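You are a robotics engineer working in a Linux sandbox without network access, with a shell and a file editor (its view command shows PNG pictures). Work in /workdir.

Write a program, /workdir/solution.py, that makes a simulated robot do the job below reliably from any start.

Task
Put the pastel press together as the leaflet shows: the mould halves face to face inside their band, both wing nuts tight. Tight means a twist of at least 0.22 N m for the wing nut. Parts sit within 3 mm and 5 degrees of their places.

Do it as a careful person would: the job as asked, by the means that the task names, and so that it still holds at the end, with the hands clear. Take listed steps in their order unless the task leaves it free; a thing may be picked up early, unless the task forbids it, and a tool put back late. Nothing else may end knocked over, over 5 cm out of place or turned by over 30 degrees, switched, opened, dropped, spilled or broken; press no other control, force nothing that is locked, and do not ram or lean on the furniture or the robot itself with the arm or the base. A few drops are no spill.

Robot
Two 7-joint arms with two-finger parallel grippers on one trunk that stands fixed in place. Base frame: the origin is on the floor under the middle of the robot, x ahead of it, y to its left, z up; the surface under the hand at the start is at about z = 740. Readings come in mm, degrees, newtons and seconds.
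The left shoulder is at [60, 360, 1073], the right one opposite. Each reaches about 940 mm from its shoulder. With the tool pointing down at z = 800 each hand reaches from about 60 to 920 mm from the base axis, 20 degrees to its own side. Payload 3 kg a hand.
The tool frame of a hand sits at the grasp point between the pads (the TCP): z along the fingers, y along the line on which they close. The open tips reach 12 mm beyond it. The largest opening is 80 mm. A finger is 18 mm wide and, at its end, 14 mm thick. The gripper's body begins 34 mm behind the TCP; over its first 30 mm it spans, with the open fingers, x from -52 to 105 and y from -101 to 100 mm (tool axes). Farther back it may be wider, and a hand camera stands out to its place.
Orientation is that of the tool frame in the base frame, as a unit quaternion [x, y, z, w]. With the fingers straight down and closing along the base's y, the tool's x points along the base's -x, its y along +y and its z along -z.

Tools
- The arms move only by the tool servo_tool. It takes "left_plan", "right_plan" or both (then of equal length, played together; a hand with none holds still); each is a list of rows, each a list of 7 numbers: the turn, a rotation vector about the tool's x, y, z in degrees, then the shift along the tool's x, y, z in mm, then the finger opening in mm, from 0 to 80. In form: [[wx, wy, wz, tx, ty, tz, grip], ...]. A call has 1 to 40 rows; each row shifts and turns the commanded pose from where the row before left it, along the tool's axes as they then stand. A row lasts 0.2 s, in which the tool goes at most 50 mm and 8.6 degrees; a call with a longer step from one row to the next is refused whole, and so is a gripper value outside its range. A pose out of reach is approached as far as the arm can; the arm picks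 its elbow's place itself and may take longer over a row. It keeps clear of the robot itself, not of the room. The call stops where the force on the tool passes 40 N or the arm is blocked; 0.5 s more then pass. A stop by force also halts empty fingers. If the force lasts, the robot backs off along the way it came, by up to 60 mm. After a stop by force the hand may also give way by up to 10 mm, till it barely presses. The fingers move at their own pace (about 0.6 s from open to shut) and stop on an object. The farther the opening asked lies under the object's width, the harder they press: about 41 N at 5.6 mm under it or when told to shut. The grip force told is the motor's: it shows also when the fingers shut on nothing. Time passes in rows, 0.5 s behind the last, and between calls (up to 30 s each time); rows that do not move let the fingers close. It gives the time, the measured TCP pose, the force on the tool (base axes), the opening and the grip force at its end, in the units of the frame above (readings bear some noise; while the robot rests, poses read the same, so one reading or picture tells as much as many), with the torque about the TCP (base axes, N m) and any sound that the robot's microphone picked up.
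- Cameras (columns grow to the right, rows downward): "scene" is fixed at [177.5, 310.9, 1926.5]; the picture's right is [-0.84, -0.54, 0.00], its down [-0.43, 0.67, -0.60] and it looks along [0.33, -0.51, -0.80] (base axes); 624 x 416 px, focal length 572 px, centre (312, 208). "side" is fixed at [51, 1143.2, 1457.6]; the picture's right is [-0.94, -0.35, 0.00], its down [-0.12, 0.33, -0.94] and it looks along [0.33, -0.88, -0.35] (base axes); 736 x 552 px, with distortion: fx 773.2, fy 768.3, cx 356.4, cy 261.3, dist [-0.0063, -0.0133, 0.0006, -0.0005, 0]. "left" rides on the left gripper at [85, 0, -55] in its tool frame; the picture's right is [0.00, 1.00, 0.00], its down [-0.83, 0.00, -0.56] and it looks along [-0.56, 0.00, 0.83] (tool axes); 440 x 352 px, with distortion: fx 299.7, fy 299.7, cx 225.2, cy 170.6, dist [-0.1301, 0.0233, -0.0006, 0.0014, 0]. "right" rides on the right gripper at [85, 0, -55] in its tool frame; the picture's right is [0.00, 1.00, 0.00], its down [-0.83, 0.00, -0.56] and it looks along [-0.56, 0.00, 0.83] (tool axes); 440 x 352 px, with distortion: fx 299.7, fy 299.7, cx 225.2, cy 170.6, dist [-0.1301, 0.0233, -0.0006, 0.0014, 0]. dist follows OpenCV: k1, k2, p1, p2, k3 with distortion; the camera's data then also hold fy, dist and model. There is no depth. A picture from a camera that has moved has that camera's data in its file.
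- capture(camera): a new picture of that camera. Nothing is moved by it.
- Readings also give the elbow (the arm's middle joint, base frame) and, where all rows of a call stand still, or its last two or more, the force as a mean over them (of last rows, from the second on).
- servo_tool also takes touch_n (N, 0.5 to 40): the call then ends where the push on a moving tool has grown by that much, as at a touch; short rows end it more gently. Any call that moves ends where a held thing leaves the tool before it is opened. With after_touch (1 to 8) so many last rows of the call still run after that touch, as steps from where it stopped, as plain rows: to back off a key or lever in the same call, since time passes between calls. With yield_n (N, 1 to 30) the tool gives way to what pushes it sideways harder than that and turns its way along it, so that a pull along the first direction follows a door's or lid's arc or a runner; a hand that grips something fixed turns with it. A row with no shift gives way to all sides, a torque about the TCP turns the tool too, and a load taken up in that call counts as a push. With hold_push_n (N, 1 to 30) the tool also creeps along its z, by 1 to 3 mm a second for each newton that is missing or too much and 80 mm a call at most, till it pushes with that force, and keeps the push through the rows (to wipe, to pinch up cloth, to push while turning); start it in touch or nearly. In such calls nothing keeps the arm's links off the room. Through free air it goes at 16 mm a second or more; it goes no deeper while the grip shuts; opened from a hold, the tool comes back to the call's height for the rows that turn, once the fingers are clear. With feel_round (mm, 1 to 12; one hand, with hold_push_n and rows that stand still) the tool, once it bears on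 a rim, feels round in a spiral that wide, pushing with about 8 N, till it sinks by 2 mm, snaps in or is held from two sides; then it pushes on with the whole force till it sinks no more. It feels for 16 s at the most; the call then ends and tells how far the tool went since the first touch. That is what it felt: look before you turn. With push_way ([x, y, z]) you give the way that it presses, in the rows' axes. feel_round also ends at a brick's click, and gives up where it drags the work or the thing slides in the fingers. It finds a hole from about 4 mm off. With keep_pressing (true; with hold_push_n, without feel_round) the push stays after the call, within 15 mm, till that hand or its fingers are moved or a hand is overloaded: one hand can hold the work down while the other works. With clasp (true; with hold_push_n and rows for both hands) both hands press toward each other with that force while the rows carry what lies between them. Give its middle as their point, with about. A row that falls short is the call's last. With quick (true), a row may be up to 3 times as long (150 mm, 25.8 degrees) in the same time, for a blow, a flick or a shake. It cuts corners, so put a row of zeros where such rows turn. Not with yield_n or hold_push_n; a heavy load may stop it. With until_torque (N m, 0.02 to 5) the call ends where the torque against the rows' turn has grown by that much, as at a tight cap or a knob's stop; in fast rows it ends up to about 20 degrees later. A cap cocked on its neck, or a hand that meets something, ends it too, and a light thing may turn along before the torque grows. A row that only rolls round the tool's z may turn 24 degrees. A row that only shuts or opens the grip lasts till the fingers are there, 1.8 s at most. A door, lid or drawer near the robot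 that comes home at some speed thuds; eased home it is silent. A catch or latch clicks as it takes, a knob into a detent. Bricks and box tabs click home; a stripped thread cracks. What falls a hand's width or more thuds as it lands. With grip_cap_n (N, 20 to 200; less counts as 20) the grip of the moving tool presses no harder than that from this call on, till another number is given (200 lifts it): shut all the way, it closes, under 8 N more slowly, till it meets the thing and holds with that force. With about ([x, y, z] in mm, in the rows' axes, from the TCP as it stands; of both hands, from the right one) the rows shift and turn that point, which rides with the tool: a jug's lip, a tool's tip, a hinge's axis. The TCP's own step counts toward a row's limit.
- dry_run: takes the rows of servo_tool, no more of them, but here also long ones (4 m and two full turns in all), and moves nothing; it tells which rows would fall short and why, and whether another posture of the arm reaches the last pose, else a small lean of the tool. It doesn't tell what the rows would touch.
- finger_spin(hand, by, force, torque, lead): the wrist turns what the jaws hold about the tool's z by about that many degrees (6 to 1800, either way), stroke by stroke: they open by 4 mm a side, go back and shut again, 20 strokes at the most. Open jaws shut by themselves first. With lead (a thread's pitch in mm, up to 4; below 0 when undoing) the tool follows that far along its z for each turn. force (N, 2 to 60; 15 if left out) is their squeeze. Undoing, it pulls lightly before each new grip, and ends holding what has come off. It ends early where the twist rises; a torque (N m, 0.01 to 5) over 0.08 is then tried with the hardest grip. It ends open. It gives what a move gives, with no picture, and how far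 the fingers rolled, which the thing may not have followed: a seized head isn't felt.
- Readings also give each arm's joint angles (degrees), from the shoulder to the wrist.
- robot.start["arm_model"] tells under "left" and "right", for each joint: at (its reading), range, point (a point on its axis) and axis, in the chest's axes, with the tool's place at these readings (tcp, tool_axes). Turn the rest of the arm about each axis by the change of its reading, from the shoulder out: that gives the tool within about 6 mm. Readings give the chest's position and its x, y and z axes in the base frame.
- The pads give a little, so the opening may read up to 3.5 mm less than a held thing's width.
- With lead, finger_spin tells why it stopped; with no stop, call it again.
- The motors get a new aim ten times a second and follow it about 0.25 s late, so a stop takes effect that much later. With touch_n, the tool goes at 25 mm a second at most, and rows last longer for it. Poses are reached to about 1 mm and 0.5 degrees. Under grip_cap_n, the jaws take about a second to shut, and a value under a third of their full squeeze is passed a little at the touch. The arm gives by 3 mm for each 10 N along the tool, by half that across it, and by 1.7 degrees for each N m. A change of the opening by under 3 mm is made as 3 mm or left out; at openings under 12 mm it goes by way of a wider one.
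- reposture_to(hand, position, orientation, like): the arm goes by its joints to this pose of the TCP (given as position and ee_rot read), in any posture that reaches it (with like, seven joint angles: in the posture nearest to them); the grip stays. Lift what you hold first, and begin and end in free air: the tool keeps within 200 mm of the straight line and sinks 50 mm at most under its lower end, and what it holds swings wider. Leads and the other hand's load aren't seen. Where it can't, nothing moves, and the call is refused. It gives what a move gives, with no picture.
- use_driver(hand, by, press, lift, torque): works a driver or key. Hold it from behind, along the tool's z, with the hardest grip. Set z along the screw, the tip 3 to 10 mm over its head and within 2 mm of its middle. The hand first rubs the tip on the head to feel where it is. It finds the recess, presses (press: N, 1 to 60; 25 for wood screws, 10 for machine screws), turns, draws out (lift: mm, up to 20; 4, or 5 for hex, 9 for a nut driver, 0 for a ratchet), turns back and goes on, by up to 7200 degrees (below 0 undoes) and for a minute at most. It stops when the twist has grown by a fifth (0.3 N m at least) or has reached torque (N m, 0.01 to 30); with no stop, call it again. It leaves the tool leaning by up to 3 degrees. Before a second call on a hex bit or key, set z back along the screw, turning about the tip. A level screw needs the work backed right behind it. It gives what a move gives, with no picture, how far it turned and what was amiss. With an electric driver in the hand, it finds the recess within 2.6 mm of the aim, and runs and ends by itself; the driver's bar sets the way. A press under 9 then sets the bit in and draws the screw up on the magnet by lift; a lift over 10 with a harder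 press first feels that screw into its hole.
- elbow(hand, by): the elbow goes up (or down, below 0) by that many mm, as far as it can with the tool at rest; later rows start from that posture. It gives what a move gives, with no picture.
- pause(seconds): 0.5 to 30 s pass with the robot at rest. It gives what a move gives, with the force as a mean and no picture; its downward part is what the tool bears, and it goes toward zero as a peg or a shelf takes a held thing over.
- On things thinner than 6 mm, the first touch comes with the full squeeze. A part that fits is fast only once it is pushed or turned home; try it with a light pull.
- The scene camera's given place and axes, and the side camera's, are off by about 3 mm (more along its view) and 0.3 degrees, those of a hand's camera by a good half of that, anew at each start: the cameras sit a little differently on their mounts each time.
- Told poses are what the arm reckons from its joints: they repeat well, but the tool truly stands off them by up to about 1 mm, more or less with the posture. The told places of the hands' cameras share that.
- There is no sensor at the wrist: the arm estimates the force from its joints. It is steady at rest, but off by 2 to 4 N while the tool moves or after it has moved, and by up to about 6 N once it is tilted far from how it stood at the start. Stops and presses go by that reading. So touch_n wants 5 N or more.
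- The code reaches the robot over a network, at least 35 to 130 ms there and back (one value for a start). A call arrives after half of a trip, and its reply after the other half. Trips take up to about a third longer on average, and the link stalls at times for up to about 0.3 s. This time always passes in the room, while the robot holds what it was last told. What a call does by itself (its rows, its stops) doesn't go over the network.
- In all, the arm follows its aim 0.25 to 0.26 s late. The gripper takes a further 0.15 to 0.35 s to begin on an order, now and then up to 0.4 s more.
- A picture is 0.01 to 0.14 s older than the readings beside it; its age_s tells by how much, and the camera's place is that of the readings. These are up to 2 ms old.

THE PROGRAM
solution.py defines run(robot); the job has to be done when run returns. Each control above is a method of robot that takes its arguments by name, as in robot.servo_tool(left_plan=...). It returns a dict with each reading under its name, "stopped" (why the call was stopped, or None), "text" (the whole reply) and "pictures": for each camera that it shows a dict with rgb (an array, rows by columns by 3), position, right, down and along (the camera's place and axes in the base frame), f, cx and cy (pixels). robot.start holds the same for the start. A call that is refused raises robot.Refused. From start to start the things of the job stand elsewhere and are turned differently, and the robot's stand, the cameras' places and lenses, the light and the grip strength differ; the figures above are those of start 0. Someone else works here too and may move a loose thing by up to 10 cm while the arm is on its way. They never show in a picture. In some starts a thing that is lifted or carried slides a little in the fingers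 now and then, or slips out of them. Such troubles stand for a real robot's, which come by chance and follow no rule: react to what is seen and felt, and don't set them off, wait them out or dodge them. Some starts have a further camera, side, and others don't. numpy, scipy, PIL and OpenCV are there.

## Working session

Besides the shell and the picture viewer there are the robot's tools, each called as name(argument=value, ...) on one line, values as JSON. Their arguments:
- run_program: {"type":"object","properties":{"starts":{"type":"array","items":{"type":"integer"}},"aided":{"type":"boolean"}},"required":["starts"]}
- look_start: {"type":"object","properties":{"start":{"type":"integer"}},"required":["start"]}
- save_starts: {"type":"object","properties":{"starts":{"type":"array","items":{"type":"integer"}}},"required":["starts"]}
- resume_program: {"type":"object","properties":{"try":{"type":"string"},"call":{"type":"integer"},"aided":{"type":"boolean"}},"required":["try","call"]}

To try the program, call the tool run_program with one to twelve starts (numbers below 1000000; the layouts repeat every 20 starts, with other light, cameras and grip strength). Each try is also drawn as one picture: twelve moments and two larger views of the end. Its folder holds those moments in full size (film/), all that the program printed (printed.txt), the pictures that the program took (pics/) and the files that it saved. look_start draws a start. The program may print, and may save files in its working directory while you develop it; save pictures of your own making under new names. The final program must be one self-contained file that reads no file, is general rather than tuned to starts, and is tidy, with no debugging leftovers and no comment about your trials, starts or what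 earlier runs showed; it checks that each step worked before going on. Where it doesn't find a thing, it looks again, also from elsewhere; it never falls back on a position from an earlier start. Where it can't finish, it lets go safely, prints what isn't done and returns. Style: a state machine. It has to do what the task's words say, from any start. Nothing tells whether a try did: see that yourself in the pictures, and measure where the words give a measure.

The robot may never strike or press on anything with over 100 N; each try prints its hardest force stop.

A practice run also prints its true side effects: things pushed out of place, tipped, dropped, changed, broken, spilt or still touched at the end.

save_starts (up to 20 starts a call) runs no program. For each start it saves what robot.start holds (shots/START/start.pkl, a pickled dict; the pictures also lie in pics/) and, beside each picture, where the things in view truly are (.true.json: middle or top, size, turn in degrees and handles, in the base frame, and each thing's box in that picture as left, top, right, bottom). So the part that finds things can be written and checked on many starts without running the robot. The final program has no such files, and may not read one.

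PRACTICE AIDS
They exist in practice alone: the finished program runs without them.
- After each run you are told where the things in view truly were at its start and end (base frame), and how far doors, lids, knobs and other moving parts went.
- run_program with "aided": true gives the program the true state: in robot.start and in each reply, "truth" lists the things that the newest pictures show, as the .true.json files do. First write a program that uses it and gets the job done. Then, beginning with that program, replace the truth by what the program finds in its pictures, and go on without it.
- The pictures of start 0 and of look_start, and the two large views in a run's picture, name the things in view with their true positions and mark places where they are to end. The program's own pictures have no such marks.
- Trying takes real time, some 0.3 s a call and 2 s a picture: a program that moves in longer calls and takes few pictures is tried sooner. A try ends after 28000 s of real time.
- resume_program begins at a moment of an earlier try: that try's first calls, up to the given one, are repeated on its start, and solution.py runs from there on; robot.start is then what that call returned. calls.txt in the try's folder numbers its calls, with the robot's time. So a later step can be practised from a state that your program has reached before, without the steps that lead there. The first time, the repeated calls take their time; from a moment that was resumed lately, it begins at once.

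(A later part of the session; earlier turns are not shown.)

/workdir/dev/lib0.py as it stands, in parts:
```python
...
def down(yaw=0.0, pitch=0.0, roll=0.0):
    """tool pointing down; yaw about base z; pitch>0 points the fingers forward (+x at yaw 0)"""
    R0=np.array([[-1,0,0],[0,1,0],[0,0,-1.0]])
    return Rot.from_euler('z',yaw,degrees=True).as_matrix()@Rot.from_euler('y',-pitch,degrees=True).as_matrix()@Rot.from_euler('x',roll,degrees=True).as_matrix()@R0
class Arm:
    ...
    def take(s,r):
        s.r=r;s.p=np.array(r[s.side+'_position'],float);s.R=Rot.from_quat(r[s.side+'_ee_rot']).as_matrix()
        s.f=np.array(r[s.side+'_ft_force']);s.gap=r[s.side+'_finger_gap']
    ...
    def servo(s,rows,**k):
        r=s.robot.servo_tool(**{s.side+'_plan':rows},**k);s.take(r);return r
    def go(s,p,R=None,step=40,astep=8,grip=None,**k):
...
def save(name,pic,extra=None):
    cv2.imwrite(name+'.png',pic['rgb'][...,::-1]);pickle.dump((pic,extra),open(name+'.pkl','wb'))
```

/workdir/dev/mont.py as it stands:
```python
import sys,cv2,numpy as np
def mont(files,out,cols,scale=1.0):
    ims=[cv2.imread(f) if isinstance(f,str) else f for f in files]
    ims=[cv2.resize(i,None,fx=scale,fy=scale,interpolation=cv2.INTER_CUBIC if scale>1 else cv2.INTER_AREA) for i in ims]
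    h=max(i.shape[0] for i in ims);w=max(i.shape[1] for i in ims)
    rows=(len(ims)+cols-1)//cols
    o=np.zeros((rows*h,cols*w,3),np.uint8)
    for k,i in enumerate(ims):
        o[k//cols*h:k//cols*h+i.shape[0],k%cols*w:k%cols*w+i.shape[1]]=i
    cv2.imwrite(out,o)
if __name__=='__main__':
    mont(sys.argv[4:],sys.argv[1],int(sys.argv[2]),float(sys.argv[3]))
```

```bash
cd /workdir; d=$(ls -d runs/* | tail -1); cat $d/printed.txt | cut -c1-700; python3 dev/mont.py tmp/m1.png 3 1.5 $d/g_?.png
```

```text
left go [ 450  250 1050] -> [ 450.3  250.1 1049.9] rot err 0.28 f [ 1.9 -0.6  1. ] gap 80.1 None [23.3, -23.7, -7.3, 146.4, -3.3, 57.1, 18.4]
right go [ 500 -250 1000] -> [ 499.9 -249.7 1000.1] rot err 0.23 f [ 1.   0.  -0.5] gap 80.1 None [7.0, -10.6, 7.0, 141.8, 1.7, 49.0, -77.2]
right go [ 500 -250 1000] -> [ 500.6 -250.3 1000. ] rot err 0.40 f [ 2.2  4.4 -0.2] gap 80.1 None [-0.7, -11.0, 14.5, 142.1, 3.8, 48.4, 11.4]
left go [ 500  150 1080] -> [ 499.8  149.7 1079.6] rot err 0.36 f [1.5 0.1 0.9] gap 80.1 None [79.2, -31.4, -61.8, 142.6, 31.0, 40.8, -94.2]
left go [ 500   20 1090] -> [ 500.1   20.5 1090.4] rot err 0.25 f [ 2.1 -0.8  1.7] gap 80.1 None [100.2, -20.0, -66.4, 134.6, 45.0, 33.4, -93.5]
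right go [ 500 -250 1000] -> [ 500.4 -250.2  999.6] rot err 0.41 f [2.1 1.8 0.2] gap 19.8 None [-0.7, -10.8, 14.6, 141.7, 3.5, 49.1, 11.4]
right go [ 500 -200 1000] -> [ 499.4 -200.  1000.1] rot err 0.30 f [ 2.7 -1.8 -1.3] gap 19.8 None [9.9, -8.5, 10.1, 139.5, 1.9, 48.6, -71.6]
right go [ 500 -200 1000] -> [ 499.1 -200.  1000. ] rot err 0.40 f [-0.1  3.  -1.7] gap 79.6 None [-3.0, -9.0, 22.9, 139.4, 4.7, 49.0, 106.9]
right go [ 500 -200 1010] -> [ 499.7 -199.6 1003.6] rot err 99.32 f [ 2.2 -0.4 -0.4] gap 49.4 None [-109.6, -96.5, 68.6, 108.9, 84.7, 155.9, 118.8]
right go [ 500 -250 1000] -> [ 499. -200. 1004.] rot err 157.13 f [ 1.7 -1.3  0.9] gap 79.6 None [-110.3, -98.3, 67.4, 109.0, 85.8, 157.6, 118.4]
left go [ 500  150 1080] -> [ 499.7  150.4 1079.2] rot err 0.31 f [ 1.5 -0.7  0. ] gap 80.1 None [78.7, -31.4, -61.6, 142.9, 32.1, 40.7, -95.5]
right go [ 733 -300  950] -> [ 498.4 -200.9 1004.4] rot err 115.21 f [ 1.7 -0.7  0.7] gap 79.6 None [-110.2, -98.4, 67.2, 109.1, 85.5, 157.5, 118.8]
fine tests
80 79.6 0.0 [ 499.  -201.5 1004.6]
60 59.5 0.1 [ 499.  -201.5 1004.6]
40 39.5 0.1 [ 499.  -201.5 1004.6]
20 19.5 0.0 [ 499.  -201.5 1004.6]
10 9.1 0.0 [ 499.  -201.5 1004.6]
0 0.0 31.7 [ 499.  -201.5 1004.6]
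zero [ 499.  -201.5 1004.6] [0.916, 0.158, -0.265, -0.258] [ 2.3 -0.9  0.7]
zero [ 499.  -201.5 1004.6] [0.916, 0.158, -0.265, -0.258] [ 2.3 -0.8  0.8]
zero [ 499.  -201.5 1004.6] [0.916, 0.158, -0.265, -0.258] [ 2.3 -0.8  0.8]
[0.3, 0, 0] [ 499.  -201.5 1004.6] [0.916, 0.158, -0.265, -0.258] [ 2.3 -0.8  0.8] 56.1
[0.3, 0, 0] [ 499.  -201.5 1004.6] [0.916, 0.158, -0.265, -0.258] [ 2.3 -0.8  0.8] 56.9
[0.3, 0, 0] [ 499.8 -201.  1004.4] [0.916, 0.158, -0.265, -0.258] [ 2.7 -2.   1. ] 57.7
[-0.3, 0, 0] [ 499.8 -201.  1004.4] [0.916, 0.158, -0.265, -0.258] [ 2.8 -2.   1.1] 58.5
[-0.3, 0, 0] [ 499.8 -201.  1004.4] [0.916, 0.158, -0.265, -0.258] [ 2.8 -2.   1.2] 59.4
[-0.3, 0, 0] [ 499.  -201.3 1004.3] [0.916, 0.158, -0.265, -0.258] [3.1 0.  0.3] 60.2
[0, 0.3, 0] [ 499.  -201.3 1004.3] [0.916, 0.158, -0.265, -0.258] [ 3.1 -0.1  0.2] 61.0
[0, 0.3, 0] [ 499.  -201.3 1004.3] [0.916, 0.158, -0.265, -0.258] [ 3.2 -0.1  0.3] 61.8
[0, 0.3, 0] [ 499.  -201.3 1004.3] [0.916, 0.158, -0.265, -0.258] [3.2 0.  0.2] 62.6
[0, -0.3, 0] [ 499.  -201.3 1004.3] [0.916, 0.158, -0.265, -0.258] [3.2 0.  0.1] 63.4
[0, -0.3, 0] [ 499.  -201.3 1004.3] [0.916, 0.158, -0.265, -0.258] [3.1 0.  0.2] 64.2
[0, -0.3, 0] [ 499.  -201.3 1004.3] [0.916, 0.158, -0.265, -0.258] [3.1 0.  0.2] 65.0
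[0, 0, 1] [ 498.2 -200.5 1003.4] [0.916, 0.158, -0.265, -0.258] [ 3.  -0.5 -0.1] 65.8
[0, 0, 1] [ 498.3 -200.5 1003.4] [0.916, 0.158, -0.265, -0.258] [ 3.  -0.6 -0.1] 66.6
[0, 0, -1] [ 498.3 -200.5 1003.4] [0.916, 0.158, -0.265, -0.258] [ 3.1 -0.6 -0.2] 67.4
[0, 0, -1] [ 498.6 -201.3 1004.6] [0.916, 0.158, -0.265, -0.258] [ 3.3 -0.1 -0.5] 68.2
pause [ 498.8 -201.6 1004.6] [0.916, 0.158, -0.265, -0.258] [ 3.6  0.9 -1.2]
pause [ 498.8 -201.6 1004.6] [0.916, 0.158, -0.265, -0.258] [ 3.6  0.8 -1.2]
pause [ 498.8 -201.6 1004.6] [0.916, 0.158, -0.265, -0.258] [ 3.6  0.9 -1.2]
right go [ 733 -300  930] -> [ 498.8 -201.6 1004.6] rot err 115.21 f [ 3.6  1.  -1.2] gap 80.1 None [-110.3, -98.2, 67.3, 109.0, 85.3, 157.3, 118.8]
right go [ 733 -300  930] -> [ 498.6 -202.8 1004.7] rot err 114.98 f [ 3.2  0.8 -2.9] gap 80.1 None [-110.2, -98.4, 67.1, 109.2, 85.0, 157.1, 118.6]
right go [ 733 -300  930] -> [ 498.8 -204.6 1004.6] rot err 114.37 f [ 3.1 -0.8 -0.1] gap 80.1 None [-110.3, -98.5, 67.1, 109.2, 84.8, 157.0, 118.9]
right go [ 733 -300  930] -> [ 498.5 -205.9 1004.6] rot err 114.59 f [2.8 0.2 0.3] gap 80.1 None [-110.4, -98.5, 67.1, 109.3, 84.5, 157.0, 118.5]
{'stopped': None, 'text': 'right hand would fall short: row 1, 2, 3, 4, 5, 6, 7, 8, 9, 10, 11, 12, 13, 14, 15 (row 1: joint 2, 7 at its end (1 is at the shoulder); short by 28.0 mm and 7.0 degrees; no clear posture reaches the last pose from here; it does with the tool turned by [0.0, -30.0, 0.0] degrees about the base axes)', 'right hand would fall short': 'row 1, 2, 3, 4, 5, 6, 7, 8, 9, 10, 11, 12, 13, 14, 15 (row 1: joint 2, 7 at its end (1 is at the shoulder); short by 28.0 mm and 7.0 degrees; no clear posture reaches the last pose from here; it does with the tool turned by [0.0, -30.0, 0.0] degrees about the base axes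)', 'pictures': {}}
63.8646514415741
```

View /workdir/tmp/m1.png

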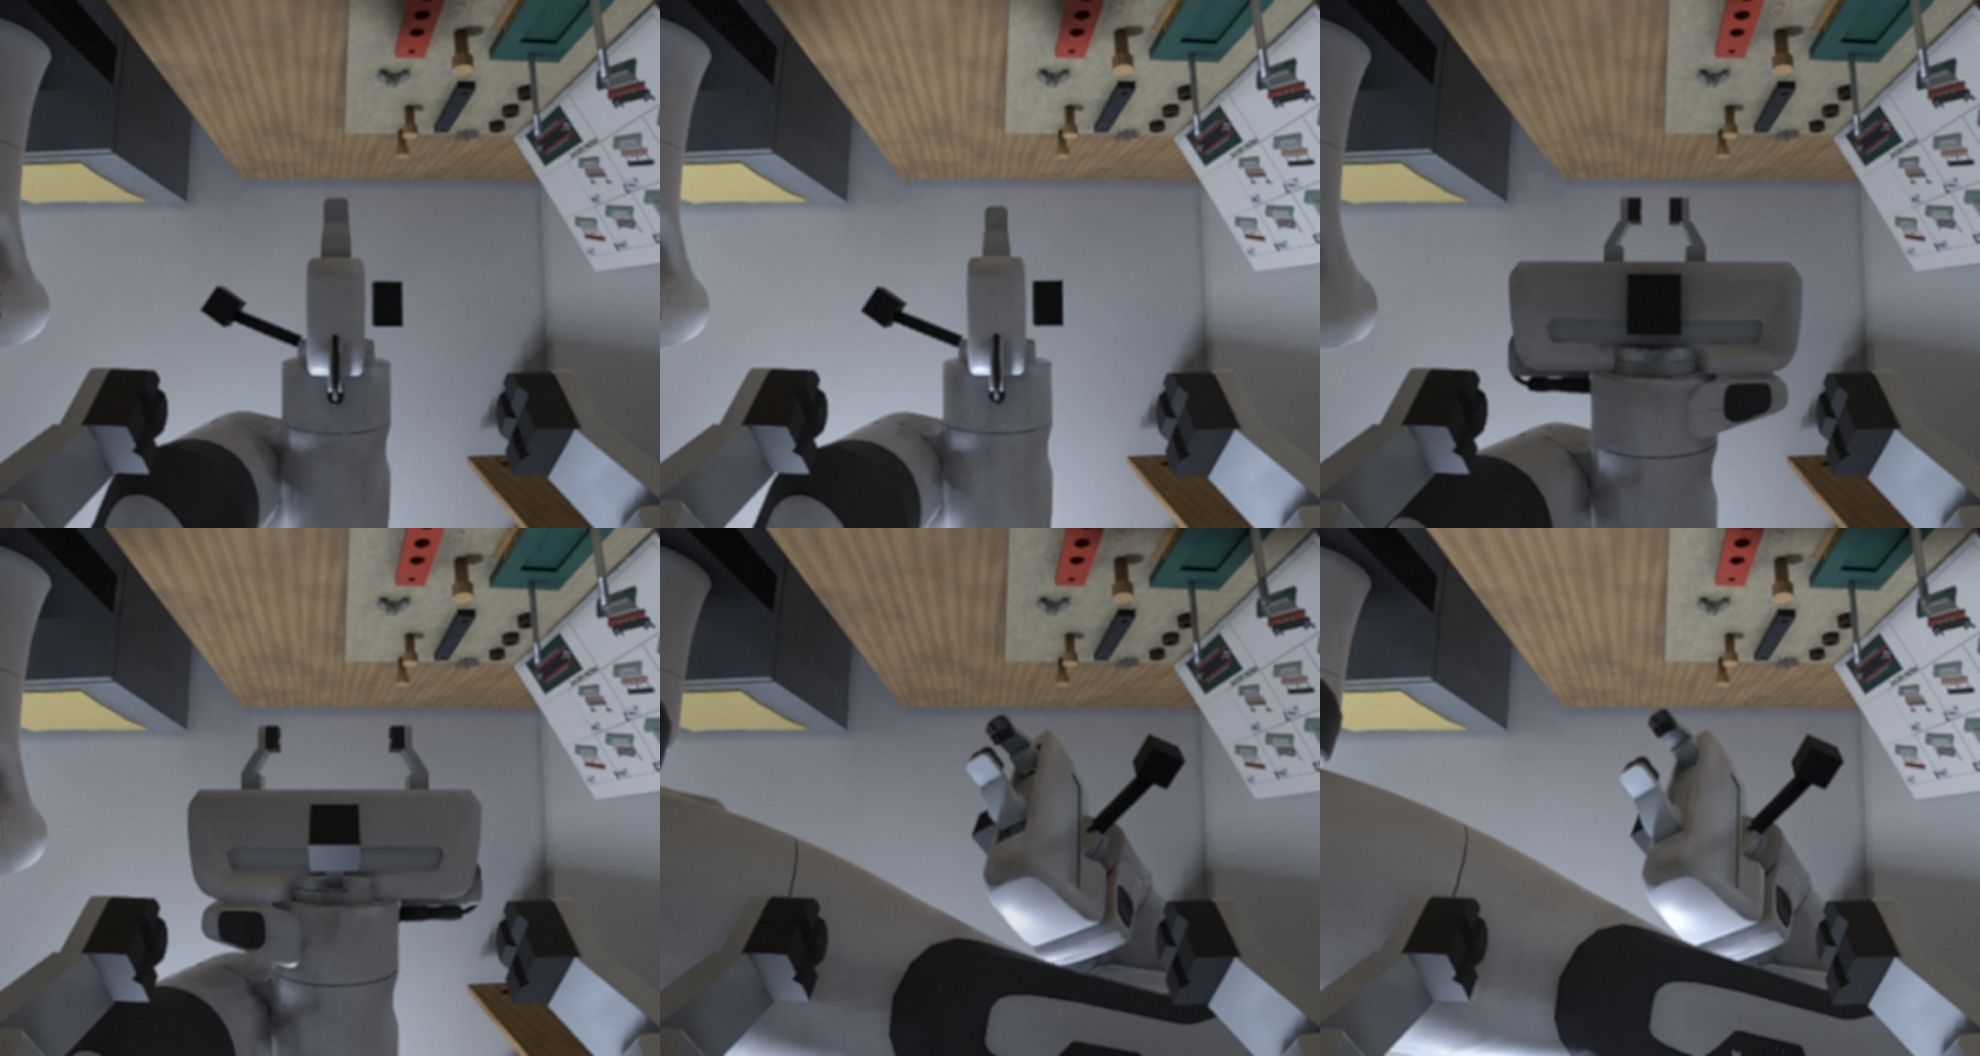

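```bash
cd /workdir; cat > dev/geo.py <<'E'
import numpy as np,cv2,pickle
from scipy.spatial.transform import Rotation as Rot
def load(f):
    return pickle.load(open(f,'rb'))
def proj(pic,P):
    P=np.asarray(P,float);R=np.array([pic['right'],pic['down'],pic['along']])
    c=(P-pic['position'])@R.T;x=c[...,0]/c[...,2];y=c[...,1]/c[...,2]
    d=pic.get('dist',np.zeros(5));r2=x*x+y*y;k=1+d[0]*r2+d[1]*r2*r2
    xd=x*k+2*d[2]*x*y+d[3]*(r2+2*x*x);yd=y*k+d[2]*(r2+2*y*y)+2*d[3]*x*y
    return np.stack([pic['f']*xd+pic['cx'],pic.get('fy',pic['f'])*yd+pic['cy']],-1)
def rect(pic,o,a,b,ra,rb,s,grid=10,gain=1.0):
    u=np.arange(ra[0],ra[1],1/s);v=np.arange(rb[0],rb[1],1/s)
    P=np.array(o,float)+u[None,:,None]*np.array(a,float)+v[:,None,None]*np.array(b,float)
    q=proj(pic,P).astype(np.float32)
    im=cv2.remap(np.ascontiguousarray(pic['rgb'][...,::-1]),q[...,0],q[...,1],cv2.INTER_CUBIC)
    im=np.clip(im*float(gain),0,255).astype(np.uint8)
    if grid:
        o=im.copy()
        for g in range(int(np.ceil(ra[0]/grid))*grid,int(ra[1]),grid):
            x=int(round((g-ra[0])*s));cv2.line(o,(x,0),(x,im.shape[0]),(0,255,255),1);cv2.putText(im,str(g),(x-8,12),0,.35,(255,255,0),1)
        for g in range(int(np.ceil(rb[0]/grid))*grid,int(rb[1]),grid):
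            y=int(round((g-rb[0])*s));cv2.line(o,(0,y),(im.shape[1],y),(0,255,255),1);cv2.putText(im,str(g),(0,y+4),0,.35,(255,255,0),1)
        im=cv2.addWeighted(im,.8,o,.2,0)
    return im
E
python3 -c "
import sys;sys.path.insert(0,'dev')
from geo import *;from mont import mont
pic,(p,R,g)=load('runs/005_start0/g_b.pkl')
a=rect(pic,p,R[:,0],R[:,2],(-80,130),(-170,30),4,gain=1.5)
pic,(p,R,g)=load('runs/005_start0/g_c.pkl')
b=rect(pic,p,R[:,1],R[:,2],(-115,115),(-170,30),4,gain=1.5)
mont([a,b],'tmp/m1.png',2)
"
```

```text
(no output)
```

View /workdir/tmp/m1.png

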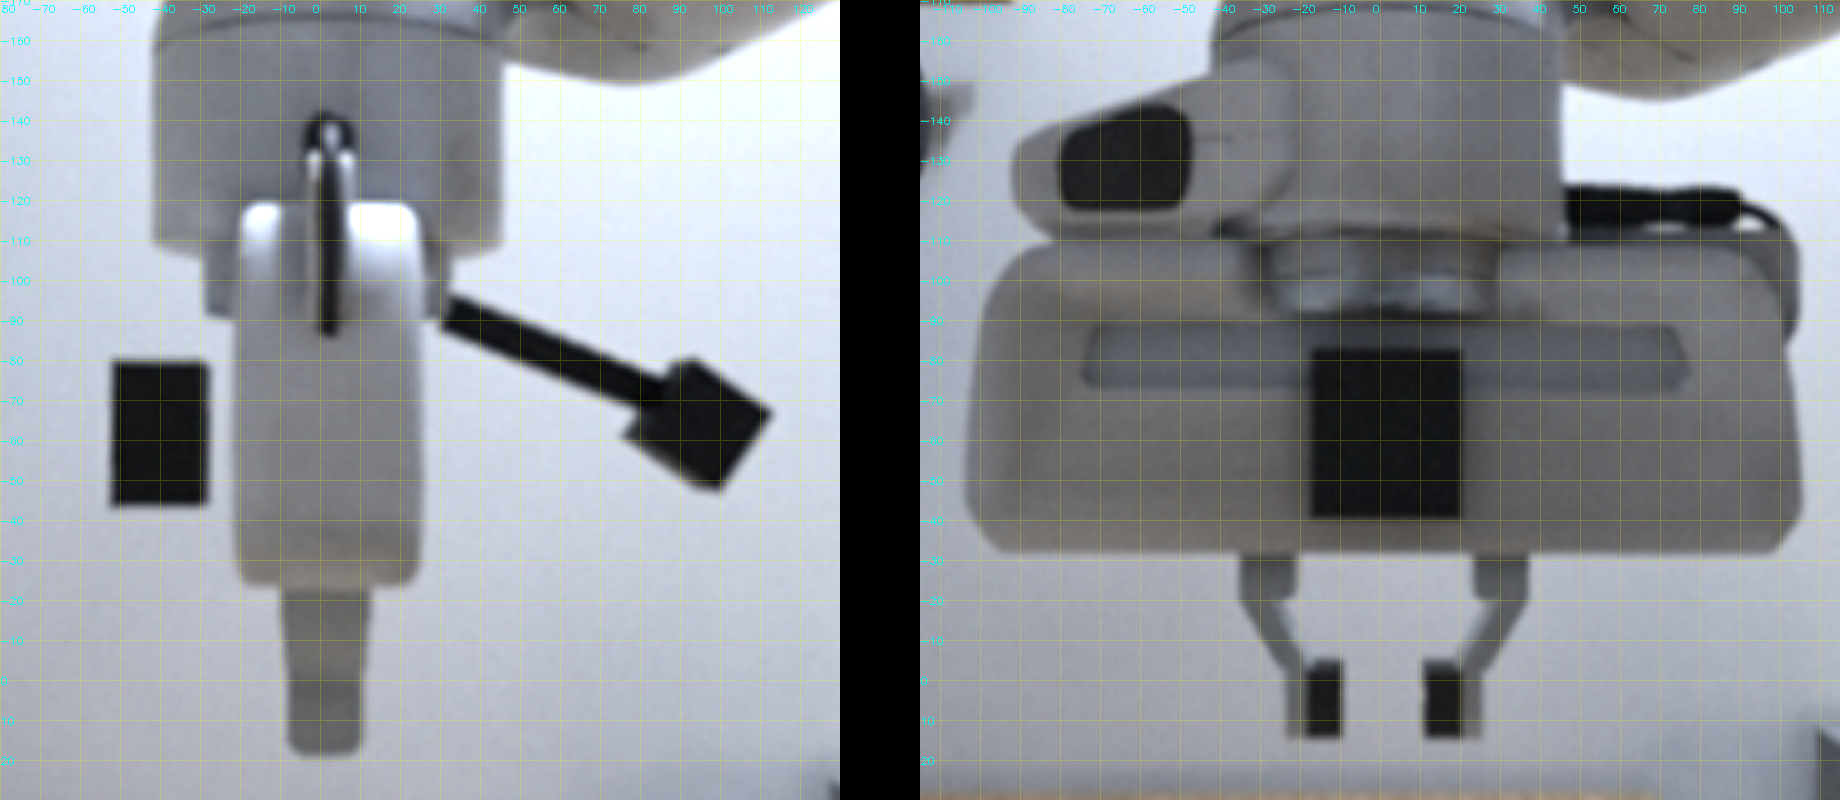

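```bash
cd /workdir; cat > dev/ex4.py <<'E'
import time
def run(robot):
    t0=time.time()
    L=Arm(robot,'left');A=Arm(robot,'right')
    L.go([450,250,1050])
    A.go([733,-300,950],down(90))
    for g in (80,60,40,20,10,0):
        A.grip=g;A.servo([[0,0,0,0,0,0,g]]*2);r=robot.capture(camera='right');save(f'fing{g}',r['pictures']['right'],(A.p,A.R,A.gap));print(g,A.gap,A.r['right_grasp_force'],A.p)
    A.grip=80
    def st(tag,rows):
        r=A.servo(rows);print(tag,A.p,r['right_ee_rot'],A.f,r['clock'],r['right_joint angles'])
    for k in range(2): st('zero',[[0,0,0,0,0,0,80]])
    for ax in range(3):
        for s in [1]*6+[-1]*6:
            d=[0,0,0];d[ax]=.3*s;st(d,[[0,0,0,*d,80]])
    for s in [1]*4+[-1]*4: st(('rz',s),[[0,0,.2*s,0,0,0,80]])
    for k in range(2):
        r=robot.pause(seconds=2);A.take(r);print('pause',A.p,r['right_ee_rot'],A.f)
    for k in range(3):
        st('up',[[0,0,0,0,0,-10,80]]);st('down',[[0,0,0,0,0,2,80]]*5)
    for k in range(4):
        st('up+x.3',[[0,0,0,.3,0,-10,80]]);st('down',[[0,0,0,0,0,2,80]]*5)
    for k in range(4):
        st('up+y.3',[[0,0,0,0,.3,-10,80]]);st('down',[[0,0,0,0,0,2,80]]*5)
    for k in range(6):
        rows=[];pp=np.zeros(3)
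        for i in range(13):
            a=i*np.pi/2;q=2*(1-i/12)*np.array([np.cos(a),np.sin(a),0])+[.3,0,0];rows.append([0,0,0,*map(float,q-pp),80]);pp=q
        st('dither+x.3',rows)
    print(time.time()-t0)
E
cat dev/lib0.py dev/ex4.py > solution.py
```

```text
(no output)
```

run_program(starts=[0], aided=true)

```text
start 0: the program ran to its end; ended at 103 s after 90 calls; force stops 0; side effects: none; picture: runs/006_start0/film.png
truly, at the start (base frame, mm): mould half middle [743.0, -75.0, 781.0], turned 90.0 degrees; mould half middle [715.0, 11.0, 781.0], turned -16.0 degrees; steel mould band middle [564.0, -45.0, 760.0], turned 175.0 degrees; red plunger guide middle [588.0, -300.0, 764.0], turned -90.0 degrees; beech plunger middle [643.0, -353.0, 776.0], turned -161.0 degrees; beech plunger middle [617.0, -661.0, 776.0], turned 65.0 degrees; beech plunger middle [615.0, -560.0, 776.0], turned 37.0 degrees; black press bar middle [683.0, -555.0, 758.0], turned -90.0 degrees; wing nut middle [575.0, -453.0, 760.0], turned -179.0 degrees; wing nut middle [737.0, -664.0, 760.0], turned 19.0 degrees; press board middle [673.0, -300.0, 752.0], turned -90.0 degrees; press bed middle [733.0, -300.0, 812.0], turned -90.0 degrees
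truly, at the end (base frame, mm): mould half middle [743.0, -75.0, 781.0], turned 90.0 degrees; mould half middle [715.0, 11.0, 781.0], turned -16.0 degrees; steel mould band middle [564.0, -45.0, 760.0], turned 175.0 degrees; red plunger guide middle [588.0, -300.0, 764.0], turned -90.0 degrees; beech plunger middle [643.0, -353.0, 776.0], turned -161.0 degrees; beech plunger middle [617.0, -661.0, 776.0], turned 65.0 degrees; beech plunger middle [615.0, -560.0, 776.0], turned 37.0 degrees; black press bar middle [683.0, -555.0, 758.0], turned -90.0 degrees; wing nut middle [575.0, -453.0, 760.0], turned -179.0 degrees; wing nut middle [737.0, -664.0, 760.0], turned 19.0 degrees; press bed middle [733.0, -300.0, 812.0], turned -90.0 degrees; press board middle [673.0, -300.0, 752.0], turned -90.0 degrees; press leaflet middle [941.0, -500.0, 873.0], turned -90.0 degrees; blue painting t-shirt middle [953.0, -122.0, 784.0], its own corners (two of the hem, then the upper outer ends) [[1047.0, -114.0, 744.0], [943.0, -140.0, 742.0], [1034.0, 7.0, 752.0], [1022.0, -182.0, 741.0]], the middle of its top edge [843.0, -90.0, 745.0], 12% lying open
[-0.706, 0.708, 0.001, 0.001] [ 1.   1.2 -2.8] 67.4 [-4.8, 28.9, 11.5, 95.4, -6.5, 56.5, -80.9]
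down [ 733.4 -300.3  950.3] [-0.706, 0.708, 0.001, 0.001] [ 0.6  1.2 -0.9] 69.0 [-4.7, 29.6, 11.4, 95.7, -6.7, 55.4, -80.8]
up+x.3 [ 732.7 -300.8  959.6] [-0.706, 0.708, 0.001, 0.001] [ 2.   2.7 -0.8] 69.8 [-4.8, 28.8, 11.5, 95.4, -6.5, 56.5, -80.9]
down [ 733.4 -300.8  950.2] [-0.706, 0.708, 0.001, 0.001] [ 2.   2.  -0.7] 71.4 [-4.8, 29.6, 11.4, 95.7, -6.8, 55.4, -80.8]
up+x.3 [ 732.8 -301.3  959.3] [-0.706, 0.708, 0.001, 0.0] [-0.4  2.4 -2.2] 72.2 [-4.9, 28.8, 11.6, 95.4, -6.5, 56.4, -81.0]
down [ 733.3 -301.4  949.9] [-0.706, 0.708, 0.001, 0.001] [ 3.2  2.1 -0.4] 73.8 [-4.8, 29.6, 11.4, 95.7, -6.8, 55.4, -80.9]
up+y.3 [ 732.6 -301.2  959.4] [-0.706, 0.708, 0.001, 0.0] [ 0.4  1.7 -3.4] 74.6 [-4.9, 28.8, 11.6, 95.5, -6.6, 56.4, -81.0]
down [ 733.  -301.7  950. ] [-0.706, 0.708, 0.001, 0.001] [1.7 1.2 0.3] 76.2 [-4.9, 29.6, 11.5, 95.8, -6.8, 55.3, -80.9]
up+y.3 [ 733.  -301.6  959.4] [-0.706, 0.708, 0.001, 0.001] [ 1.2  0.6 -2.5] 77.0 [-4.9, 28.9, 11.6, 95.4, -6.6, 56.4, -81.0]
down [ 732.5 -301.7  949.8] [-0.706, 0.708, 0.001, 0.001] [1.3 1.9 1.6] 78.6 [-4.9, 29.5, 11.5, 95.9, -6.8, 55.3, -80.9]
up+y.3 [ 732.5 -301.6  959.5] [-0.706, 0.708, 0.001, 0.001] [ 2.8  1.3 -0.5] 79.4 [-5.0, 28.8, 11.6, 95.6, -6.6, 56.4, -81.0]
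down [ 732.9 -301.5  949.7] [-0.706, 0.708, 0.001, 0.001] [2.1 1.6 0.8] 81.1 [-4.9, 29.5, 11.5, 95.9, -6.8, 55.3, -80.9]
up+y.3 [ 731.6 -301.1  959.6] [-0.706, 0.708, 0.001, 0.001] [ 1.4  0.  -1.4] 82.1 [-5.0, 28.6, 11.7, 95.8, -6.6, 56.3, -80.9]
down [ 731.9 -301.5  949.7] [-0.706, 0.708, 0.001, 0.001] [1.5 1.2 0.8] 83.7 [-4.9, 29.4, 11.5, 96.1, -6.8, 55.2, -80.8]
dither+x.3 [ 731.6 -302.   949.9] [-0.706, 0.708, 0.001, 0.001] [0.3 0.9 0. ] 86.8 [-5.0, 29.3, 11.6, 96.2, -6.8, 55.1, -80.9]
dither+x.3 [ 731.8 -302.2  950. ] [-0.706, 0.708, 0.001, 0.001] [ 0.7  1.5 -1.9] 90.1 [-5.0, 29.3, 11.6, 96.2, -6.8, 55.2, -80.9]
dither+x.3 [ 732.3 -302.   950. ] [-0.706, 0.708, 0.001, 0.001] [ 0.7  1.5 -1. ] 93.3 [-5.0, 29.4, 11.6, 96.0, -6.8, 55.2, -80.9]
dither+x.3 [ 732.  -302.2  949.9] [-0.706, 0.708, 0.001, 0.001] [ 1.6  1.6 -1. ] 96.5 [-5.1, 29.4, 11.6, 96.1, -6.8, 55.2, -80.9]
dither+x.3 [ 732.2 -303.2  949.6] [-0.706, 0.708, 0.001, 0.001] [ 0.6  1.4 -1.7] 99.7 [-5.1, 29.4, 11.6, 96.1, -6.8, 55.2, -81.0]
dither+x.3 [ 731.9 -303.3  950. ] [-0.706, 0.708, 0.001, 0.001] [ 0.9  2.7 -2.7] 102.9 [-5.2, 29.3, 11.6, 96.2, -6.8, 55.2, -81.0]
76.63553357124329
```

```bash
cd /workdir; d=$(ls -d runs/* | tail -1); cat $d/printed.txt | cut -c1-700; python3 dev/mont.py tmp/m1.png 3 1.5 $d/fing{80,60,40,20,10,0}.png
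```

```text
left go [ 450  250 1050] -> [ 450.4  249.6 1050.1] rot err 0.28 f [ 2.6 -0.3  0.5] gap 80.1 None [23.3, -23.7, -7.3, 146.3, -3.3, 57.1, 18.4]
right go [ 733 -300  950] -> [ 733.6 -299.6  949.9] rot err 0.14 f [ 1.7 -0.1  0.1] gap 80.1 None [-4.5, 29.8, 11.3, 95.4, -6.8, 55.6, -80.9]
80 80.1 0.1 [ 733.5 -299.8  949.4]
60 60.1 0.0 [ 733.5 -299.8  949.5]
40 40.0 0.1 [ 733.5 -299.8  949.5]
20 20.0 0.1 [ 733.5 -299.8  949.5]
10 9.9 0.2 [ 733.5 -299.8  949.5]
0 0.0 32.0 [ 732.5 -300.3  949.7]
zero [ 733.1 -300.3  949.8] [-0.707, 0.708, 0.001, 0.001] [ 0.3  1.7 -0.5] 15.4 [-4.6, 29.6, 11.3, 95.8, -6.7, 55.3, -80.8]
zero [ 733.1 -300.3  949.8] [-0.707, 0.708, 0.001, 0.001] [ 0.3  1.8 -0.6] 16.2 [-4.6, 29.6, 11.3, 95.8, -6.7, 55.3, -80.8]
[0.3, 0, 0] [ 733.1 -300.2  949.8] [-0.707, 0.708, 0.001, 0.001] [ 0.3  1.8 -0.5] 17.0 [-4.6, 29.6, 11.3, 95.8, -6.7, 55.3, -80.8]
[0.3, 0, 0] [ 733.1 -300.3  949.8] [-0.707, 0.708, 0.001, 0.001] [ 0.4  1.8 -0.5] 17.8 [-4.6, 29.6, 11.3, 95.8, -6.7, 55.3, -80.8]
[0.3, 0, 0] [ 733.8 -301.2  950. ] [-0.707, 0.708, 0.001, 0.001] [ 1.4  2.8 -0.4] 18.6 [-4.7, 29.7, 11.3, 95.6, -6.7, 55.4, -80.9]
[0.3, 0, 0] [ 732.8 -301.5  949.7] [-0.707, 0.708, 0.001, 0.001] [ 1.   2.6 -0.7] 19.4 [-4.7, 29.5, 11.3, 95.9, -6.6, 55.3, -81.0]
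[0.3, 0, 0] [ 732.8 -301.5  949.8] [-0.707, 0.708, 0.001, 0.001] [ 1.   2.5 -0.7] 20.2 [-4.7, 29.5, 11.3, 95.9, -6.6, 55.3, -81.0]
[0.3, 0, 0] [ 732.8 -301.5  949.8] [-0.707, 0.708, 0.001, 0.001] [ 0.9  2.5 -0.7] 21.0 [-4.7, 29.5, 11.3, 95.9, -6.6, 55.3, -81.0]
[-0.3, 0, 0] [ 732.8 -301.5  949.8] [-0.707, 0.708, 0.001, 0.001] [ 1.   2.5 -0.8] 21.8 [-4.7, 29.5, 11.3, 95.9, -6.6, 55.3, -81.0]
[-0.3, 0, 0] [ 732.8 -301.5  949.8] [-0.707, 0.708, 0.001, 0.001] [ 1.   2.6 -0.7] 22.6 [-4.7, 29.5, 11.3, 95.9, -6.6, 55.3, -81.0]
[-0.3, 0, 0] [ 732.8 -301.5  949.8] [-0.707, 0.708, 0.001, 0.001] [ 0.9  2.6 -0.7] 23.4 [-4.7, 29.5, 11.3, 95.9, -6.6, 55.3, -81.0]
[-0.3, 0, 0] [ 733.3 -300.4  949.8] [-0.707, 0.708, 0.001, 0.001] [-1.2  1.9 -1.7] 24.2 [-4.6, 29.6, 11.3, 95.7, -6.7, 55.3, -80.8]
[-0.3, 0, 0] [ 733.3 -300.4  949.6] [-0.707, 0.708, 0.001, 0.001] [-1.2  1.8 -1.7] 25.1 [-4.6, 29.6, 11.3, 95.8, -6.7, 55.3, -80.8]
[-0.3, 0, 0] [ 733.3 -300.4  949.7] [-0.707, 0.708, 0.001, 0.001] [-1.1  1.9 -1.7] 25.9 [-4.6, 29.6, 11.3, 95.8, -6.7, 55.3, -80.8]
[0, 0.3, 0] [ 733.3 -300.4  949.7] [-0.707, 0.708, 0.001, 0.001] [-1.2  1.8 -1.7] 26.6 [-4.6, 29.6, 11.3, 95.8, -6.7, 55.3, -80.8]
[0, 0.3, 0] [ 733.3 -300.4  949.7] [-0.707, 0.708, 0.001, 0.001] [-1.1  1.9 -1.7] 27.5 [-4.6, 29.6, 11.3, 95.8, -6.7, 55.3, -80.8]
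[0, 0.3, 0] [ 732.5 -300.3  949.6] [-0.707, 0.708, 0.001, 0.001] [ 2.   2.8 -0.2] 28.3 [-4.6, 29.5, 11.3, 96.0, -6.7, 55.2, -80.8]
[0, 0.3, 0] [ 732.5 -300.2  949.5] [-0.707, 0.708, 0.001, 0.001] [ 2.   2.9 -0.2] 29.1 [-4.6, 29.5, 11.3, 96.0, -6.7, 55.2, -80.8]
[0, 0.3, 0] [ 732.5 -300.2  949.5] [-0.707, 0.708, 0.001, 0.001] [ 2.   2.8 -0.1] 29.9 [-4.6, 29.5, 11.3, 96.0, -6.7, 55.2, -80.8]
[0, 0.3, 0] [ 731.3 -300.7  949.5] [-0.707, 0.708, 0.001, 0.001] [ 2.   2.7 -1. ] 30.6 [-4.7, 29.3, 11.3, 96.3, -6.6, 55.1, -80.9]
[0, -0.3, 0] [ 731.4 -300.7  949.6] [-0.707, 0.708, 0.001, 0.001] [ 2.   2.8 -1.1] 31.5 [-4.7, 29.3, 11.3, 96.2, -6.6, 55.1, -80.9]
[0, -0.3, 0] [ 732.3 -300.1  949.8] [-0.707, 0.708, 0.001, 0.001] [ 1.   1.9 -1.5] 32.3 [-4.6, 29.5, 11.3, 96.0, -6.7, 55.2, -80.8]
[0, -0.3, 0] [ 732.2 -300.1  949.6] [-0.707, 0.708, 0.001, 0.001] [ 1.   1.8 -1.5] 33.1 [-4.6, 29.5, 11.3, 96.0, -6.7, 55.2, -80.8]
[0, -0.3, 0] [ 732.2 -300.1  949.7] [-0.707, 0.708, 0.001, 0.001] [ 1.   1.9 -1.6] 33.9 [-4.6, 29.5, 11.3, 96.0, -6.7, 55.2, -80.8]
[0, -0.3, 0] [ 732.2 -300.1  949.6] [-0.707, 0.708, 0.001, 0.001] [ 1.1  1.9 -1.6] 34.7 [-4.6, 29.5, 11.3, 96.0, -6.7, 55.2, -80.8]
[0, -0.3, 0] [ 732.8 -299.8  949.8] [-0.707, 0.708, 0.001, 0.001] [ 0.7  2.3 -2.1] 35.5 [-4.6, 29.6, 11.3, 95.8, -6.7, 55.3, -80.8]
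[0, 0, 0.3] [ 732.8 -300.   949.9] [-0.707, 0.708, 0.001, 0.001] [ 0.8  2.4 -2.2] 36.3 [-4.6, 29.5, 11.3, 95.8, -6.7, 55.3, -80.8]
[0, 0, 0.3] [ 732.8 -300.2  948.9] [-0.707, 0.708, 0.001, 0.001] [ 0.9  3.  -1.9] 37.1 [-4.6, 29.6, 11.3, 95.9, -6.7, 55.2, -80.8]
[0, 0, 0.3] [ 732.9 -300.2  949. ] [-0.707, 0.708, 0.001, 0.001] [ 0.9  3.2 -1.9] 37.9 [-4.6, 29.6, 11.3, 95.9, -6.7, 55.2, -80.8]
[0, 0, 0.3] [ 732.9 -300.2  949. ] [-0.707, 0.708, 0.001, 0.001] [ 0.9  3.2 -2. ] 38.7 [-4.6, 29.6, 11.3, 95.9, -6.7, 55.2, -80.8]
[0, 0, 0.3] [ 732.8 -300.2  948.2] [-0.707, 0.708, 0.001, 0.001] [ 0.3  3.2 -1.8] 39.6 [-4.6, 29.7, 11.3, 95.9, -6.7, 55.1, -80.8]
[0, 0, 0.3] [ 732.8 -300.3  947.8] [-0.707, 0.708, 0.001, 0.001] [ 1.1  3.1 -1.2] 40.5 [-4.6, 29.7, 11.3, 95.9, -6.7, 55.1, -80.8]
[0, 0, -0.3] [ 732.8 -300.3  947.9] [-0.707, 0.708, 0.001, 0.001] [ 1.1  3.1 -1.1] 41.3 [-4.6, 29.7, 11.3, 95.9, -6.7, 55.1, -80.8]
[0, 0, -0.3] [ 732.9 -300.2  948.8] [-0.707, 0.708, 0.001, 0.001] [ 1.2  0.9 -1.3] 42.1 [-4.6, 29.6, 11.3, 95.8, -6.7, 55.2, -80.8]
[0, 0, -0.3] [ 732.9 -300.2  948.7] [-0.707, 0.708, 0.001, 0.001] [ 1.2  0.8 -1.2] 42.9 [-4.6, 29.6, 11.3, 95.8, -6.7, 55.2, -80.8]
[0, 0, -0.3] [ 732.9 -300.2  948.7] [-0.707, 0.708, 0.001, 0.001] [ 1.3  0.9 -1.2] 43.7 [-4.6, 29.6, 11.3, 95.8, -6.7, 55.2, -80.8]
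[0, 0, -0.3] [ 732.9 -300.2  948.7] [-0.707, 0.708, 0.001, 0.001] [ 1.2  0.9 -1.3] 44.5 [-4.6, 29.6, 11.3, 95.8, -6.7, 55.2, -80.8]
[0, 0, -0.3] [ 733.  -300.2  950.1] [-0.707, 0.708, 0.001, 0.001] [ 2.4  0.4 -3.2] 45.3 [-4.6, 29.5, 11.3, 95.8, -6.7, 55.3, -80.8]
('rz', 1) [ 733.  -300.2  950. ] [-0.707, 0.708, 0.001, 0.001] [ 2.4  0.3 -3.1] 46.1 [-4.6, 29.5, 11.3, 95.8, -6.7, 55.3, -80.8]
('rz', 1) [ 733.  -300.3  950. ] [-0.703, 0.711, 0.0, 0.001] [ 2.5  0.6 -1.2] 46.9 [-4.6, 29.5, 11.2, 95.8, -6.6, 55.3, -80.3]
('rz', 1) [ 733.  -300.2  950.1] [-0.703, 0.711, 0.0, 0.001] [ 2.5  0.5 -1.2] 47.7 [-4.6, 29.5, 11.2, 95.8, -6.6, 55.3, -80.3]
('rz', 1) [ 733.  -300.2  950. ] [-0.703, 0.711, 0.0, 0.001] [ 2.5  0.5 -1.1] 48.5 [-4.6, 29.5, 11.2, 95.8, -6.6, 55.3, -80.3]
('rz', -1) [ 733.  -300.3  950. ] [-0.703, 0.711, 0.0, 0.001] [ 2.5  0.5 -1.2] 49.3 [-4.6, 29.5, 11.2, 95.8, -6.6, 55.3, -80.3]
('rz', -1) [ 733.  -300.2  950. ] [-0.703, 0.711, 0.0, 0.001] [ 2.5  0.5 -1.1] 50.1 [-4.6, 29.5, 11.2, 95.8, -6.6, 55.3, -80.3]
('rz', -1) [ 733.  -300.3  950.1] [-0.706, 0.708, 0.001, 0.001] [ 1.5  0.8 -1.1] 50.9 [-4.6, 29.5, 11.3, 95.8, -6.7, 55.3, -80.8]
('rz', -1) [ 733.  -300.3  950.1] [-0.706, 0.708, 0.001, 0.001] [ 1.5  0.9 -1.1] 51.7 [-4.6, 29.5, 11.3, 95.8, -6.7, 55.3, -80.8]
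pause [ 733.  -300.2  950.1] [-0.706, 0.708, 0.001, 0.001] [ 1.4  0.9 -1.2]
pause [ 733.  -300.2  950.1] [-0.706, 0.708, 0.001, 0.001] [ 1.4  0.9 -1.1]
up [ 732.7 -300.1  959.5] [-0.706, 0.708, 0.001, 0.001] [2.4 2.2 0.1] 57.7 [-4.7, 28.8, 11.4, 95.4, -6.5, 56.4, -80.9]
down [ 733.1 -300.4  950.1] [-0.706, 0.708, 0.001, 0.001] [1.2 0.5 0.1] 59.3 [-4.6, 29.6, 11.3, 95.7, -6.7, 55.3, -80.8]
up [ 732.9 -300.4  959.5] [-0.706, 0.708, 0.001, 0.001] [ 2.9  3.  -4.2] 60.1 [-4.7, 28.8, 11.5, 95.4, -6.5, 56.5, -80.9]
down [ 733.4 -300.6  950.1] [-0.706, 0.708, 0.001, 0.001] [1.2 1.  1.5] 61.7 [-4.7, 29.6, 11.4, 95.7, -6.7, 55.4, -80.8]
up [ 733.1 -300.3  959.6] [-0.706, 0.708, 0.001, 0.001] [ 0.3  1.3 -2.1] 62.5 [-4.8, 28.9, 11.5, 95.3, -6.5, 56.5, -80.9]
down [ 733.5 -300.1  950.2] [-0.706, 0.708, 0.001, 0.001] [0.4 1.3 0.6] 64.2 [-4.7, 29.6, 11.4, 95.7, -6.7, 55.4, -80.8]
up+x.3 [ 733.5 -300.3  959.1] [-0.706, 0.708, 0.001, 0.0] [ 1.5  0.8 -2.9] 65.0 [-4.8, 28.9, 11.5, 95.3, -6.5, 56.5, -80.9]
down [ 733.1 -300.6  949.8] [-0.706, 0.708, 0.001, 0.001] [ 3.6  1.5 -0.4] 66.6 [-4.7, 29.6, 11.4, 95.8, -6.7, 55.3, -80.8]
up+x.3 [ 733.1 -300.5  959.6] [-0.706, 0.708, 0.001, 0.001] [ 1.   1.2 -2.8] 67.4 [-4.8, 28.9, 11.5, 95.4, -6.5, 56.5, -80.9]
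down [ 733.4 -300.3  950.3] [-0.706, 0.708, 0.001, 0.001] [ 0.6  1.2 -0.9] 69.0 [-4.7, 29.6, 11.4, 95.7, -6.7, 55.4, -80.8]
up+x.3 [ 732.7 -300.8  959.6] [-0.706, 0.708, 0.001, 0.001] [ 2.   2.7 -0.8] 69.8 [-4.8, 28.8, 11.5, 95.4, -6.5, 56.5, -80.9]
down [ 733.4 -300.8  950.2] [-0.706, 0.708, 0.001, 0.001] [ 2.   2.  -0.7] 71.4 [-4.8, 29.6, 11.4, 95.7, -6.8, 55.4, -80.8]
up+x.3 [ 732.8 -301.3  959.3] [-0.706, 0.708, 0.001, 0.0] [-0.4  2.4 -2.2] 72.2 [-4.9, 28.8, 11.6, 95.4, -6.5, 56.4, -81.0]
down [ 733.3 -301.4  949.9] [-0.706, 0.708, 0.001, 0.001] [ 3.2  2.1 -0.4] 73.8 [-4.8, 29.6, 11.4, 95.7, -6.8, 55.4, -80.9]
up+y.3 [ 732.6 -301.2  959.4] [-0.706, 0.708, 0.001, 0.0] [ 0.4  1.7 -3.4] 74.6 [-4.9, 28.8, 11.6, 95.5, -6.6, 56.4, -81.0]
down [ 733.  -301.7  950. ] [-0.706, 0.708, 0.001, 0.001] [1.7 1.2 0.3] 76.2 [-4.9, 29.6, 11.5, 95.8, -6.8, 55.3, -80.9]
up+y.3 [ 733.  -301.6  959.4] [-0.706, 0.708, 0.001, 0.001] [ 1.2  0.6 -2.5] 77.0 [-4.9, 28.9, 11.6, 95.4, -6.6, 56.4, -81.0]
down [ 732.5 -301.7  949.8] [-0.706, 0.708, 0.001, 0.001] [1.3 1.9 1.6] 78.6 [-4.9, 29.5, 11.5, 95.9, -6.8, 55.3, -80.9]
up+y.3 [ 732.5 -301.6  959.5] [-0.706, 0.708, 0.001, 0.001] [ 2.8  1.3 -0.5] 79.4 [-5.0, 28.8, 11.6, 95.6, -6.6, 56.4, -81.0]
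down [ 732.9 -301.5  949.7] [-0.706, 0.708, 0.001, 0.001] [2.1 1.6 0.8] 81.1 [-4.9, 29.5, 11.5, 95.9, -6.8, 55.3, -80.9]
up+y.3 [ 731.6 -301.1  959.6] [-0.706, 0.708, 0.001, 0.001] [ 1.4  0.  -1.4] 82.1 [-5.0, 28.6, 11.7, 95.8, -6.6, 56.3, -80.9]
down [ 731.9 -301.5  949.7] [-0.706, 0.708, 0.001, 0.001] [1.5 1.2 0.8] 83.7 [-4.9, 29.4, 11.5, 96.1, -6.8, 55.2, -80.8]
dither+x.3 [ 731.6 -302.   949.9] [-0.706, 0.708, 0.001, 0.001] [0.3 0.9 0. ] 86.8 [-5.0, 29.3, 11.6, 96.2, -6.8, 55.1, -80.9]
dither+x.3 [ 731.8 -302.2  950. ] [-0.706, 0.708, 0.001, 0.001] [ 0.7  1.5 -1.9] 90.1 [-5.0, 29.3, 11.6, 96.2, -6.8, 55.2, -80.9]
dither+x.3 [ 732.3 -302.   950. ] [-0.706, 0.708, 0.001, 0.001] [ 0.7  1.5 -1. ] 93.3 [-5.0, 29.4, 11.6, 96.0, -6.8, 55.2, -80.9]
dither+x.3 [ 732.  -302.2  949.9] [-0.706, 0.708, 0.001, 0.001] [ 1.6  1.6 -1. ] 96.5 [-5.1, 29.4, 11.6, 96.1, -6.8, 55.2, -80.9]
dither+x.3 [ 732.2 -303.2  949.6] [-0.706, 0.708, 0.001, 0.001] [ 0.6  1.4 -1.7] 99.7 [-5.1, 29.4, 11.6, 96.1, -6.8, 55.2, -81.0]
dither+x.3 [ 731.9 -303.3  950. ] [-0.706, 0.708, 0.001, 0.001] [ 0.9  2.7 -2.7] 102.9 [-5.2, 29.3, 11.6, 96.2, -6.8, 55.2, -81.0]
76.63553357124329
```

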